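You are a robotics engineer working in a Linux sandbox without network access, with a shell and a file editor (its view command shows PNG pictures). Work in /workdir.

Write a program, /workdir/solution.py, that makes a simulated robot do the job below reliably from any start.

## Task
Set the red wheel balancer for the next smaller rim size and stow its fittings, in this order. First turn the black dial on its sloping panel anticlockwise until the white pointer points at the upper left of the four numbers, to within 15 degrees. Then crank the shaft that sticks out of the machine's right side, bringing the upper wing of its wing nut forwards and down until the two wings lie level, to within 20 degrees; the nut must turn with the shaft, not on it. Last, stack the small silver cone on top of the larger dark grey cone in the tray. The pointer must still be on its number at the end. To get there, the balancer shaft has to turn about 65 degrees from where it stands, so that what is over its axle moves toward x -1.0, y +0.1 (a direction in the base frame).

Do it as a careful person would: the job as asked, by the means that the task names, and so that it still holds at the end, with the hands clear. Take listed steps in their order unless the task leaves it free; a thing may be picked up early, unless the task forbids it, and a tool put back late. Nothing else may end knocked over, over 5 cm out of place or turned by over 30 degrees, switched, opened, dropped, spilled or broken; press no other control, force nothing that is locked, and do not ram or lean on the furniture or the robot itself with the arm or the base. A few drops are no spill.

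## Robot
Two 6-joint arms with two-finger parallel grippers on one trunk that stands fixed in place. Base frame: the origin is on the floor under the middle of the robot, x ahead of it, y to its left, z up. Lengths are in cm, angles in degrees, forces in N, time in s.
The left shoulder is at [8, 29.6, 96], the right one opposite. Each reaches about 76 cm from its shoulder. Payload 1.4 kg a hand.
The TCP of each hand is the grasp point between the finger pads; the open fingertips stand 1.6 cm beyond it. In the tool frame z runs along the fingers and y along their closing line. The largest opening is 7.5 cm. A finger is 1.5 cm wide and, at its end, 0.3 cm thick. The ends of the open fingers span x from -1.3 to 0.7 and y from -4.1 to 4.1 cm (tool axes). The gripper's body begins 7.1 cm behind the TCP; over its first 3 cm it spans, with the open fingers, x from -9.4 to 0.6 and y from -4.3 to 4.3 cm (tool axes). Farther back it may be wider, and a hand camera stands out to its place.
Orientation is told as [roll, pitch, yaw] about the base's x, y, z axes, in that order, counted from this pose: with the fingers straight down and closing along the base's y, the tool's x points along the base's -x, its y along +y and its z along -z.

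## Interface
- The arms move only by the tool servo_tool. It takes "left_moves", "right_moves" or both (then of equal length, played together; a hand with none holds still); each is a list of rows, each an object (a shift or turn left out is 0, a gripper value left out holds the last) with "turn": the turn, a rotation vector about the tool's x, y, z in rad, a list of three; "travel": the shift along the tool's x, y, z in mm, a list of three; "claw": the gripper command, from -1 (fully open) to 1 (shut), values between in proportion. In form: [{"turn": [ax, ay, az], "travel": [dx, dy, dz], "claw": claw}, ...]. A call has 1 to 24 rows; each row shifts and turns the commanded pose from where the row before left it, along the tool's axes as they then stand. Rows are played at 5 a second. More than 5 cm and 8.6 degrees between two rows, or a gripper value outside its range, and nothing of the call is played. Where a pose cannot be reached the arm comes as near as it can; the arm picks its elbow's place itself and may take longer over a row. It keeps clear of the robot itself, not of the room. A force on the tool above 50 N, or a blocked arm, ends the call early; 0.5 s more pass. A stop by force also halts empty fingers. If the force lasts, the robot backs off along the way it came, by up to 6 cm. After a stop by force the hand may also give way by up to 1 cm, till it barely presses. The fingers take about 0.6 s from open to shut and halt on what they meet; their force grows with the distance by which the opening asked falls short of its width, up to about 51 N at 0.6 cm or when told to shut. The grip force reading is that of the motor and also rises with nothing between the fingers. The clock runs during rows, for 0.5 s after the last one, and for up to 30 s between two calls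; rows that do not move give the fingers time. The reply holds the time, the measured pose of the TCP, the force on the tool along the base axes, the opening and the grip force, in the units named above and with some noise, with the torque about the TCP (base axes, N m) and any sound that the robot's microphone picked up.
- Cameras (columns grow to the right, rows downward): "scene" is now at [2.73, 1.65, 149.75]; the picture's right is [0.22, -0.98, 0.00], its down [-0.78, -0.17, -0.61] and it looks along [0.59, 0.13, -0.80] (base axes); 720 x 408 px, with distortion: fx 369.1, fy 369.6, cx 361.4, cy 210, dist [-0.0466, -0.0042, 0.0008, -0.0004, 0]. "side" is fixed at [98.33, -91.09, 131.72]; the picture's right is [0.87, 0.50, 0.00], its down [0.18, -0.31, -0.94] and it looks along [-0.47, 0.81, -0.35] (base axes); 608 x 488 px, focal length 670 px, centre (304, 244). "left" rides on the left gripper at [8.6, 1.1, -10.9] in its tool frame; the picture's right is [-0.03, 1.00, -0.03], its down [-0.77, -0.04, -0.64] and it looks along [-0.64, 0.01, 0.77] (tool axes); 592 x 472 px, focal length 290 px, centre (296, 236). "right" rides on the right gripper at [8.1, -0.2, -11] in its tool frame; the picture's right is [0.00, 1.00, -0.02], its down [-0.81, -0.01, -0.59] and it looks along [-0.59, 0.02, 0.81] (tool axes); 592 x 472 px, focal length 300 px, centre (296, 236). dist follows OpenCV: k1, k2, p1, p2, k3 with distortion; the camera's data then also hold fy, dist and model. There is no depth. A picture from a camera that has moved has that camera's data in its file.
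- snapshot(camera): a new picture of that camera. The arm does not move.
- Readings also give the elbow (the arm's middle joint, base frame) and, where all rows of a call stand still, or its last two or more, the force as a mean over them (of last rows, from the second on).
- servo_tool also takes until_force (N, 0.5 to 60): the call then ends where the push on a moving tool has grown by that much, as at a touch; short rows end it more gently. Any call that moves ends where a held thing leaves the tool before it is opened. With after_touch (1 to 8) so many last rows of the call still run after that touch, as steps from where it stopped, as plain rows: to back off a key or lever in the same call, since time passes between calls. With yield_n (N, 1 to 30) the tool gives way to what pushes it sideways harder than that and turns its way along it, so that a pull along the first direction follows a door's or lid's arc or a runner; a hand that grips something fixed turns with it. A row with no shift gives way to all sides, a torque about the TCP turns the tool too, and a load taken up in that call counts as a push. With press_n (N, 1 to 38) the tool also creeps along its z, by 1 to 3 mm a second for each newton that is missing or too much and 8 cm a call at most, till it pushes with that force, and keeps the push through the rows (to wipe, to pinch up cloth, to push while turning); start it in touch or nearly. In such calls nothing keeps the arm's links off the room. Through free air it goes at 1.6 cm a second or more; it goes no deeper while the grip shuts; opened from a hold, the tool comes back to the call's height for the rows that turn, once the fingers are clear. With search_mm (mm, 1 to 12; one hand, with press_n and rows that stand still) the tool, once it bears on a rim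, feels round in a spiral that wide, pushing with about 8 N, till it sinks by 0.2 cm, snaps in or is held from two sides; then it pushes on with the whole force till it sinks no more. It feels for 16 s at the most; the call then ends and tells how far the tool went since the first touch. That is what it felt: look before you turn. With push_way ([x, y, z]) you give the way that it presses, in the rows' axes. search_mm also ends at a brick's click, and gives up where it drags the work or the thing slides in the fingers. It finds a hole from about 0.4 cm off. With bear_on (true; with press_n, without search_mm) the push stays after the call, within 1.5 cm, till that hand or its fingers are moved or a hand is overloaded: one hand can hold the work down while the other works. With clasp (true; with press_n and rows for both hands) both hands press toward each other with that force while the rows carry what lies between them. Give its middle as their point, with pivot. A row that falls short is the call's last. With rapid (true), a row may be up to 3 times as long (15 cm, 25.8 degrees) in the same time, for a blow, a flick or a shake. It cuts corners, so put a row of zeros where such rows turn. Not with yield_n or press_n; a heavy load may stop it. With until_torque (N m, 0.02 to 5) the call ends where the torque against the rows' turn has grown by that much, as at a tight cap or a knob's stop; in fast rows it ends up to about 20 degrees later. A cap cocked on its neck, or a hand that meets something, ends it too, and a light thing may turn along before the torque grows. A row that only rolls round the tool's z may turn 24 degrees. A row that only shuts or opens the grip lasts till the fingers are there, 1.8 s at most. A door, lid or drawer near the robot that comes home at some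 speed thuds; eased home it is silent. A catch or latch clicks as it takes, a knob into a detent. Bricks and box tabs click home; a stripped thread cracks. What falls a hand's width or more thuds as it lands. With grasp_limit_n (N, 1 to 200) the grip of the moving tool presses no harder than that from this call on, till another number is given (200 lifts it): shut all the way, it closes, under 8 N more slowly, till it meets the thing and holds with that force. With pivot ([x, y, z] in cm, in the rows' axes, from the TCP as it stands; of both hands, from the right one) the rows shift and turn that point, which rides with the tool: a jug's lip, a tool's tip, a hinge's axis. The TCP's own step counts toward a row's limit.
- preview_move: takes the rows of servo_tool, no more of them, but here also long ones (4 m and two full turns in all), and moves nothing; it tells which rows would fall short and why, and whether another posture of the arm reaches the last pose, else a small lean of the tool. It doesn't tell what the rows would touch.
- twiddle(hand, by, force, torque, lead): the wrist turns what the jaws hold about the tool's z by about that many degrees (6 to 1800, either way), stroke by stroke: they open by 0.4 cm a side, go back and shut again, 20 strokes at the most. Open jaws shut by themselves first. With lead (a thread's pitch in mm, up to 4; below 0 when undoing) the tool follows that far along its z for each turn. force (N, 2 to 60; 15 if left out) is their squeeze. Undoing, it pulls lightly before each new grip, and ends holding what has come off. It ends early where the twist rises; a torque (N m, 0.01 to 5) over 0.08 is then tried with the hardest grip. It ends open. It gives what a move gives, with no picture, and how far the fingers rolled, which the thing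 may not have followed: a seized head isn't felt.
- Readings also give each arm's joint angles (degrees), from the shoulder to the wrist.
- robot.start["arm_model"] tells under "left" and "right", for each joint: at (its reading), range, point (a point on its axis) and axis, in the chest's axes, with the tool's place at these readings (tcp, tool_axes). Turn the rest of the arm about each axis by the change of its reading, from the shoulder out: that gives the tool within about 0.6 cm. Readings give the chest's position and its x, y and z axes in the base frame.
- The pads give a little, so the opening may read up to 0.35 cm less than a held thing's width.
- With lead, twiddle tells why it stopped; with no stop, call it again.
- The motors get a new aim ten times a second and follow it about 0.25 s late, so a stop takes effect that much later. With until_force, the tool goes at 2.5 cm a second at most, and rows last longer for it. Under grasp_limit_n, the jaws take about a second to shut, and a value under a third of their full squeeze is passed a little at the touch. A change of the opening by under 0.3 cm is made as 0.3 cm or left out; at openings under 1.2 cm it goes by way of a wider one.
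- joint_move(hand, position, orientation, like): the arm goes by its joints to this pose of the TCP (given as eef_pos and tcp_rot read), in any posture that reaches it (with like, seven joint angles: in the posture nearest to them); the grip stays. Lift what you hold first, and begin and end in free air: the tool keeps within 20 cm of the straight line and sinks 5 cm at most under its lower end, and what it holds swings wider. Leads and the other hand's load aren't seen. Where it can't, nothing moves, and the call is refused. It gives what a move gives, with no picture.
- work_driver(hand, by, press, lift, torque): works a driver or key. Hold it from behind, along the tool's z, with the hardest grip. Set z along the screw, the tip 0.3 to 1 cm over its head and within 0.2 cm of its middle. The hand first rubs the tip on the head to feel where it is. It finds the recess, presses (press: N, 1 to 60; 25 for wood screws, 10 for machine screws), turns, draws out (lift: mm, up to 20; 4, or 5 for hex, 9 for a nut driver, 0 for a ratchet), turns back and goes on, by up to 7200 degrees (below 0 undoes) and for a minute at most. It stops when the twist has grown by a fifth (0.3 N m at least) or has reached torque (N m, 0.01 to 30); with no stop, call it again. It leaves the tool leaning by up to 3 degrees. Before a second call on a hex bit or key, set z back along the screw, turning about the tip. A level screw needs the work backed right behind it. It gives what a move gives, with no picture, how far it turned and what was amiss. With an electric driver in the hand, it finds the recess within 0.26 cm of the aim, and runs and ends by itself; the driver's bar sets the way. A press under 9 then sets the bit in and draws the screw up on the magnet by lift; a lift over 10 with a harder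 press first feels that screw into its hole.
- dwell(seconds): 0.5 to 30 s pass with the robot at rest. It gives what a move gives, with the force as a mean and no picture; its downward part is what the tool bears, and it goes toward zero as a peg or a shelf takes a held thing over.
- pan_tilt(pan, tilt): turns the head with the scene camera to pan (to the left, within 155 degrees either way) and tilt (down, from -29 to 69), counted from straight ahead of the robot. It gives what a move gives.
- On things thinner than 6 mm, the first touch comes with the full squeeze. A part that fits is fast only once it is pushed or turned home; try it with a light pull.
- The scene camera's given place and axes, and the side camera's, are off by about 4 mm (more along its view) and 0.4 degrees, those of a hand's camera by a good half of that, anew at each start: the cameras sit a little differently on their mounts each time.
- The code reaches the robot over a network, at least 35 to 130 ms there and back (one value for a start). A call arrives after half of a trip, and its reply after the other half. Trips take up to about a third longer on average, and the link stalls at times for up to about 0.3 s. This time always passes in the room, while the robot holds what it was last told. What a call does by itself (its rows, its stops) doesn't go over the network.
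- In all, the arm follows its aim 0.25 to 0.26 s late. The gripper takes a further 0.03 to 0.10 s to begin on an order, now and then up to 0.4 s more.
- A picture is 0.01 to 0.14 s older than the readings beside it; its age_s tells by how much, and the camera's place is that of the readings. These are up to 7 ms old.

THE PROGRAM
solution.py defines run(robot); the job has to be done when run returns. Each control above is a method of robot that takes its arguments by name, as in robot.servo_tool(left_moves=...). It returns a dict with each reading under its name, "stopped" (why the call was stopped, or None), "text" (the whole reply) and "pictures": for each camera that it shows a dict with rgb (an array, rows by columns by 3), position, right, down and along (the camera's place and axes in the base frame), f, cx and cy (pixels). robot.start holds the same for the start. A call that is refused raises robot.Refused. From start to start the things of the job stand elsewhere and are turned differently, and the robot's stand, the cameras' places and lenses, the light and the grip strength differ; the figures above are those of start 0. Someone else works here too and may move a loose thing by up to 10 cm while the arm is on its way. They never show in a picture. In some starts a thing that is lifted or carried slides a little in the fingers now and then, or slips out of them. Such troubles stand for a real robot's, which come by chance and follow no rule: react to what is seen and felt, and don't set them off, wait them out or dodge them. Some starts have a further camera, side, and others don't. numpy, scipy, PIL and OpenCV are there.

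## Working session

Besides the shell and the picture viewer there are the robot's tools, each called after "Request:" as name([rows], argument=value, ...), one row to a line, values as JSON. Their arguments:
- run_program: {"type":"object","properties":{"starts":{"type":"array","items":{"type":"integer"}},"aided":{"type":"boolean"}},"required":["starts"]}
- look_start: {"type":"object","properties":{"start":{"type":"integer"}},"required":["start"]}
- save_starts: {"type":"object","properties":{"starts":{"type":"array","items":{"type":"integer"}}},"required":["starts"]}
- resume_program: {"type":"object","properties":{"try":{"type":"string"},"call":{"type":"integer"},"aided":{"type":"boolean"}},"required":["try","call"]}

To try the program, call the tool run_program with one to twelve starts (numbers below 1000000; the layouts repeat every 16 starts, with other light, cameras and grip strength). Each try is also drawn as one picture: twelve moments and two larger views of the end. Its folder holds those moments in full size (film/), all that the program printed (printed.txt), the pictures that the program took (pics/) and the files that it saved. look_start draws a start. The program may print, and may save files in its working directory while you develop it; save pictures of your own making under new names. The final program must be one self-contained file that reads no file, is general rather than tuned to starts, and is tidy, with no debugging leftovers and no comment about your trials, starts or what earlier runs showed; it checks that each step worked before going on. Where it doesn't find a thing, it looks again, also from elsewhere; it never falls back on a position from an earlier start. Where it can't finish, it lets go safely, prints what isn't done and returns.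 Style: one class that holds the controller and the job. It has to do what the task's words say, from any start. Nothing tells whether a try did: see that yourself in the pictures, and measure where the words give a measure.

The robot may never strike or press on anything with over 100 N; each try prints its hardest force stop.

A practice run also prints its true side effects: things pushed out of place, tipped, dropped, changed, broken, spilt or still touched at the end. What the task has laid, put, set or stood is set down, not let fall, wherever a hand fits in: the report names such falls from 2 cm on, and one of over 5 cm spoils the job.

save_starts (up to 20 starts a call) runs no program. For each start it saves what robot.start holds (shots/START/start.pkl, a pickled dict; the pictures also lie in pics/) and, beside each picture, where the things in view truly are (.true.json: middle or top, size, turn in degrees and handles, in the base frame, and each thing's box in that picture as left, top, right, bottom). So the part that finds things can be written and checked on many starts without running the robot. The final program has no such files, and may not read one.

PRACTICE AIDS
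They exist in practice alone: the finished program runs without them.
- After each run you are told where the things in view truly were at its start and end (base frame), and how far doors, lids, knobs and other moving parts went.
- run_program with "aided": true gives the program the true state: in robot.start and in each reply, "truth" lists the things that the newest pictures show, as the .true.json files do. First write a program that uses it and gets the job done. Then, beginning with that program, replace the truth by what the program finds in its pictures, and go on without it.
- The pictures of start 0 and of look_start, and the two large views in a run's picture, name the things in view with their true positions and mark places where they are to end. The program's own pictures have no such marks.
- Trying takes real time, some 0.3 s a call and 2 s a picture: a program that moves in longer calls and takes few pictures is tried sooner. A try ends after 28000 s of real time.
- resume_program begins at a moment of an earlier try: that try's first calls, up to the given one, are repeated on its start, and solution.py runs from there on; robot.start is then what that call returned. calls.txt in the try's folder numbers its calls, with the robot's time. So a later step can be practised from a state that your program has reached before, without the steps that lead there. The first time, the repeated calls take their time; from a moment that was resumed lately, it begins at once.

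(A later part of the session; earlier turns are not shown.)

View /tmp/end.png

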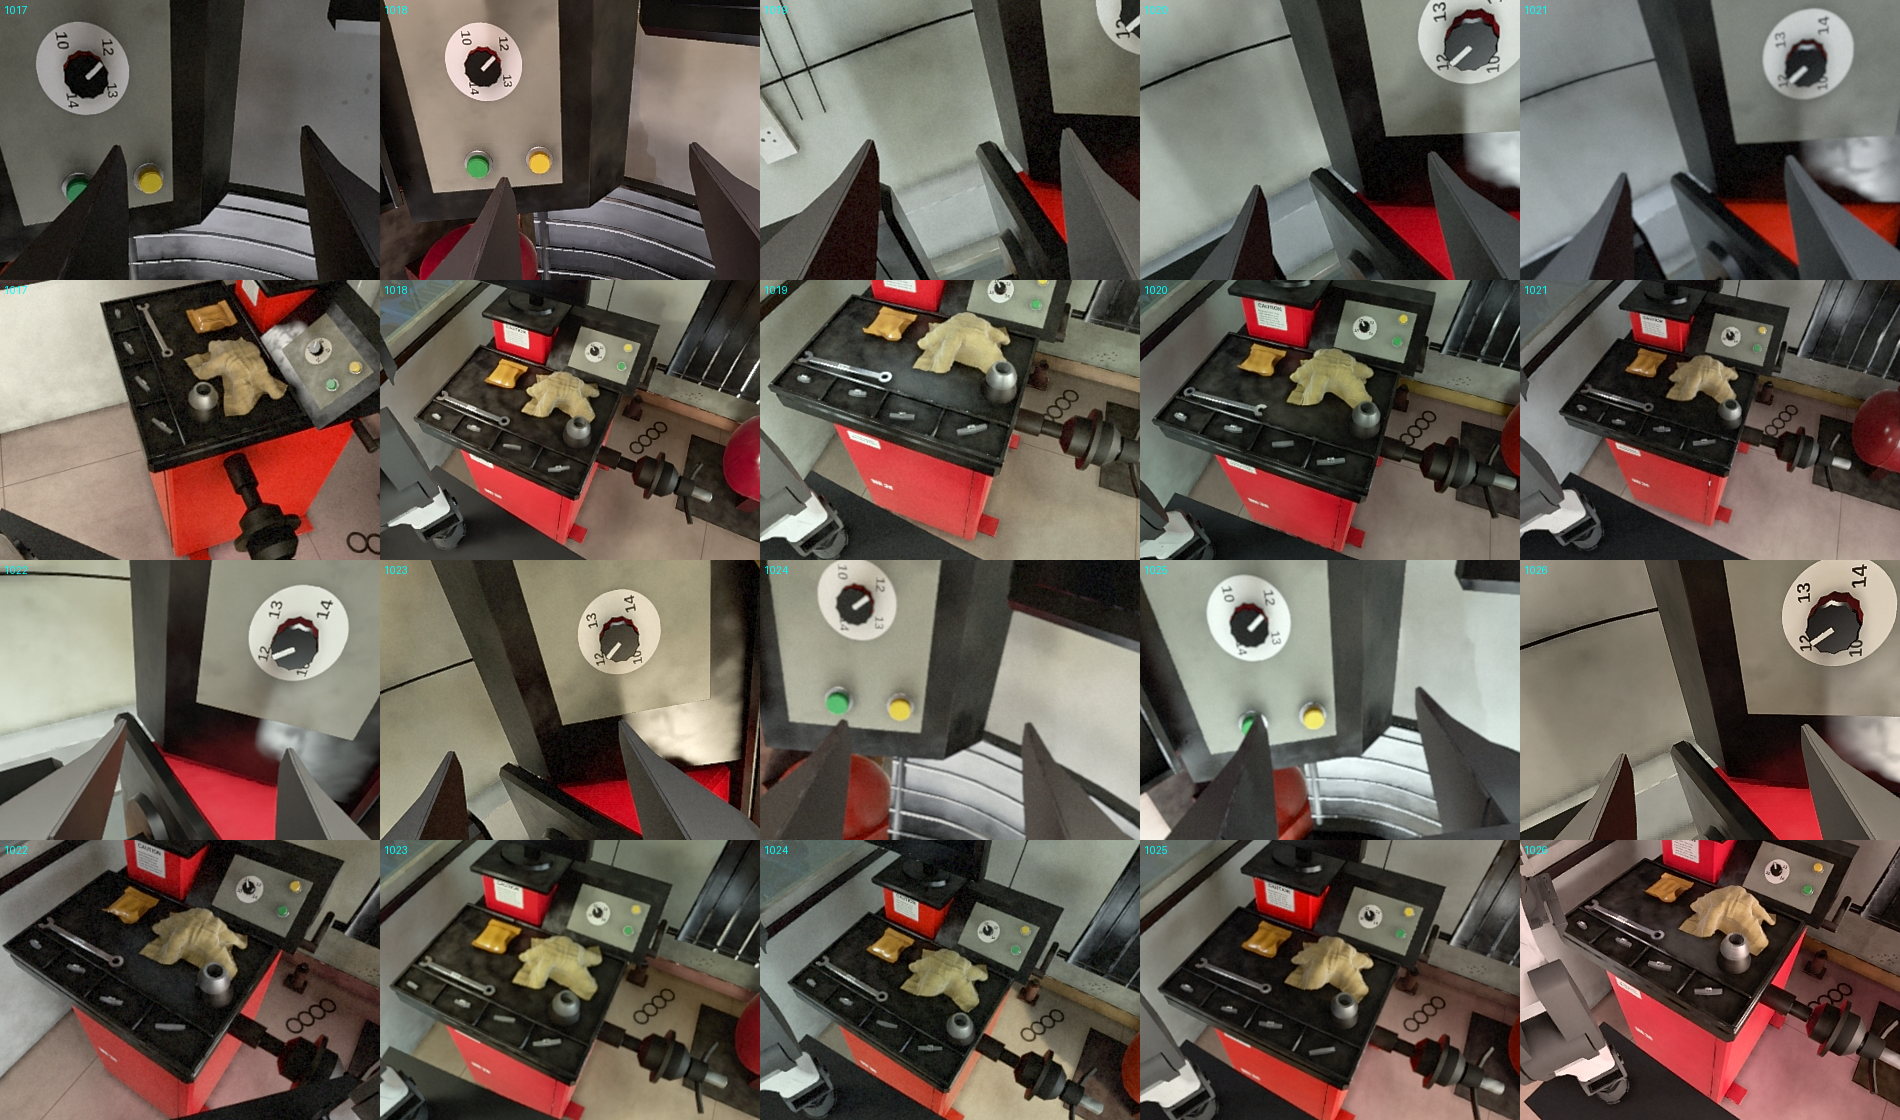

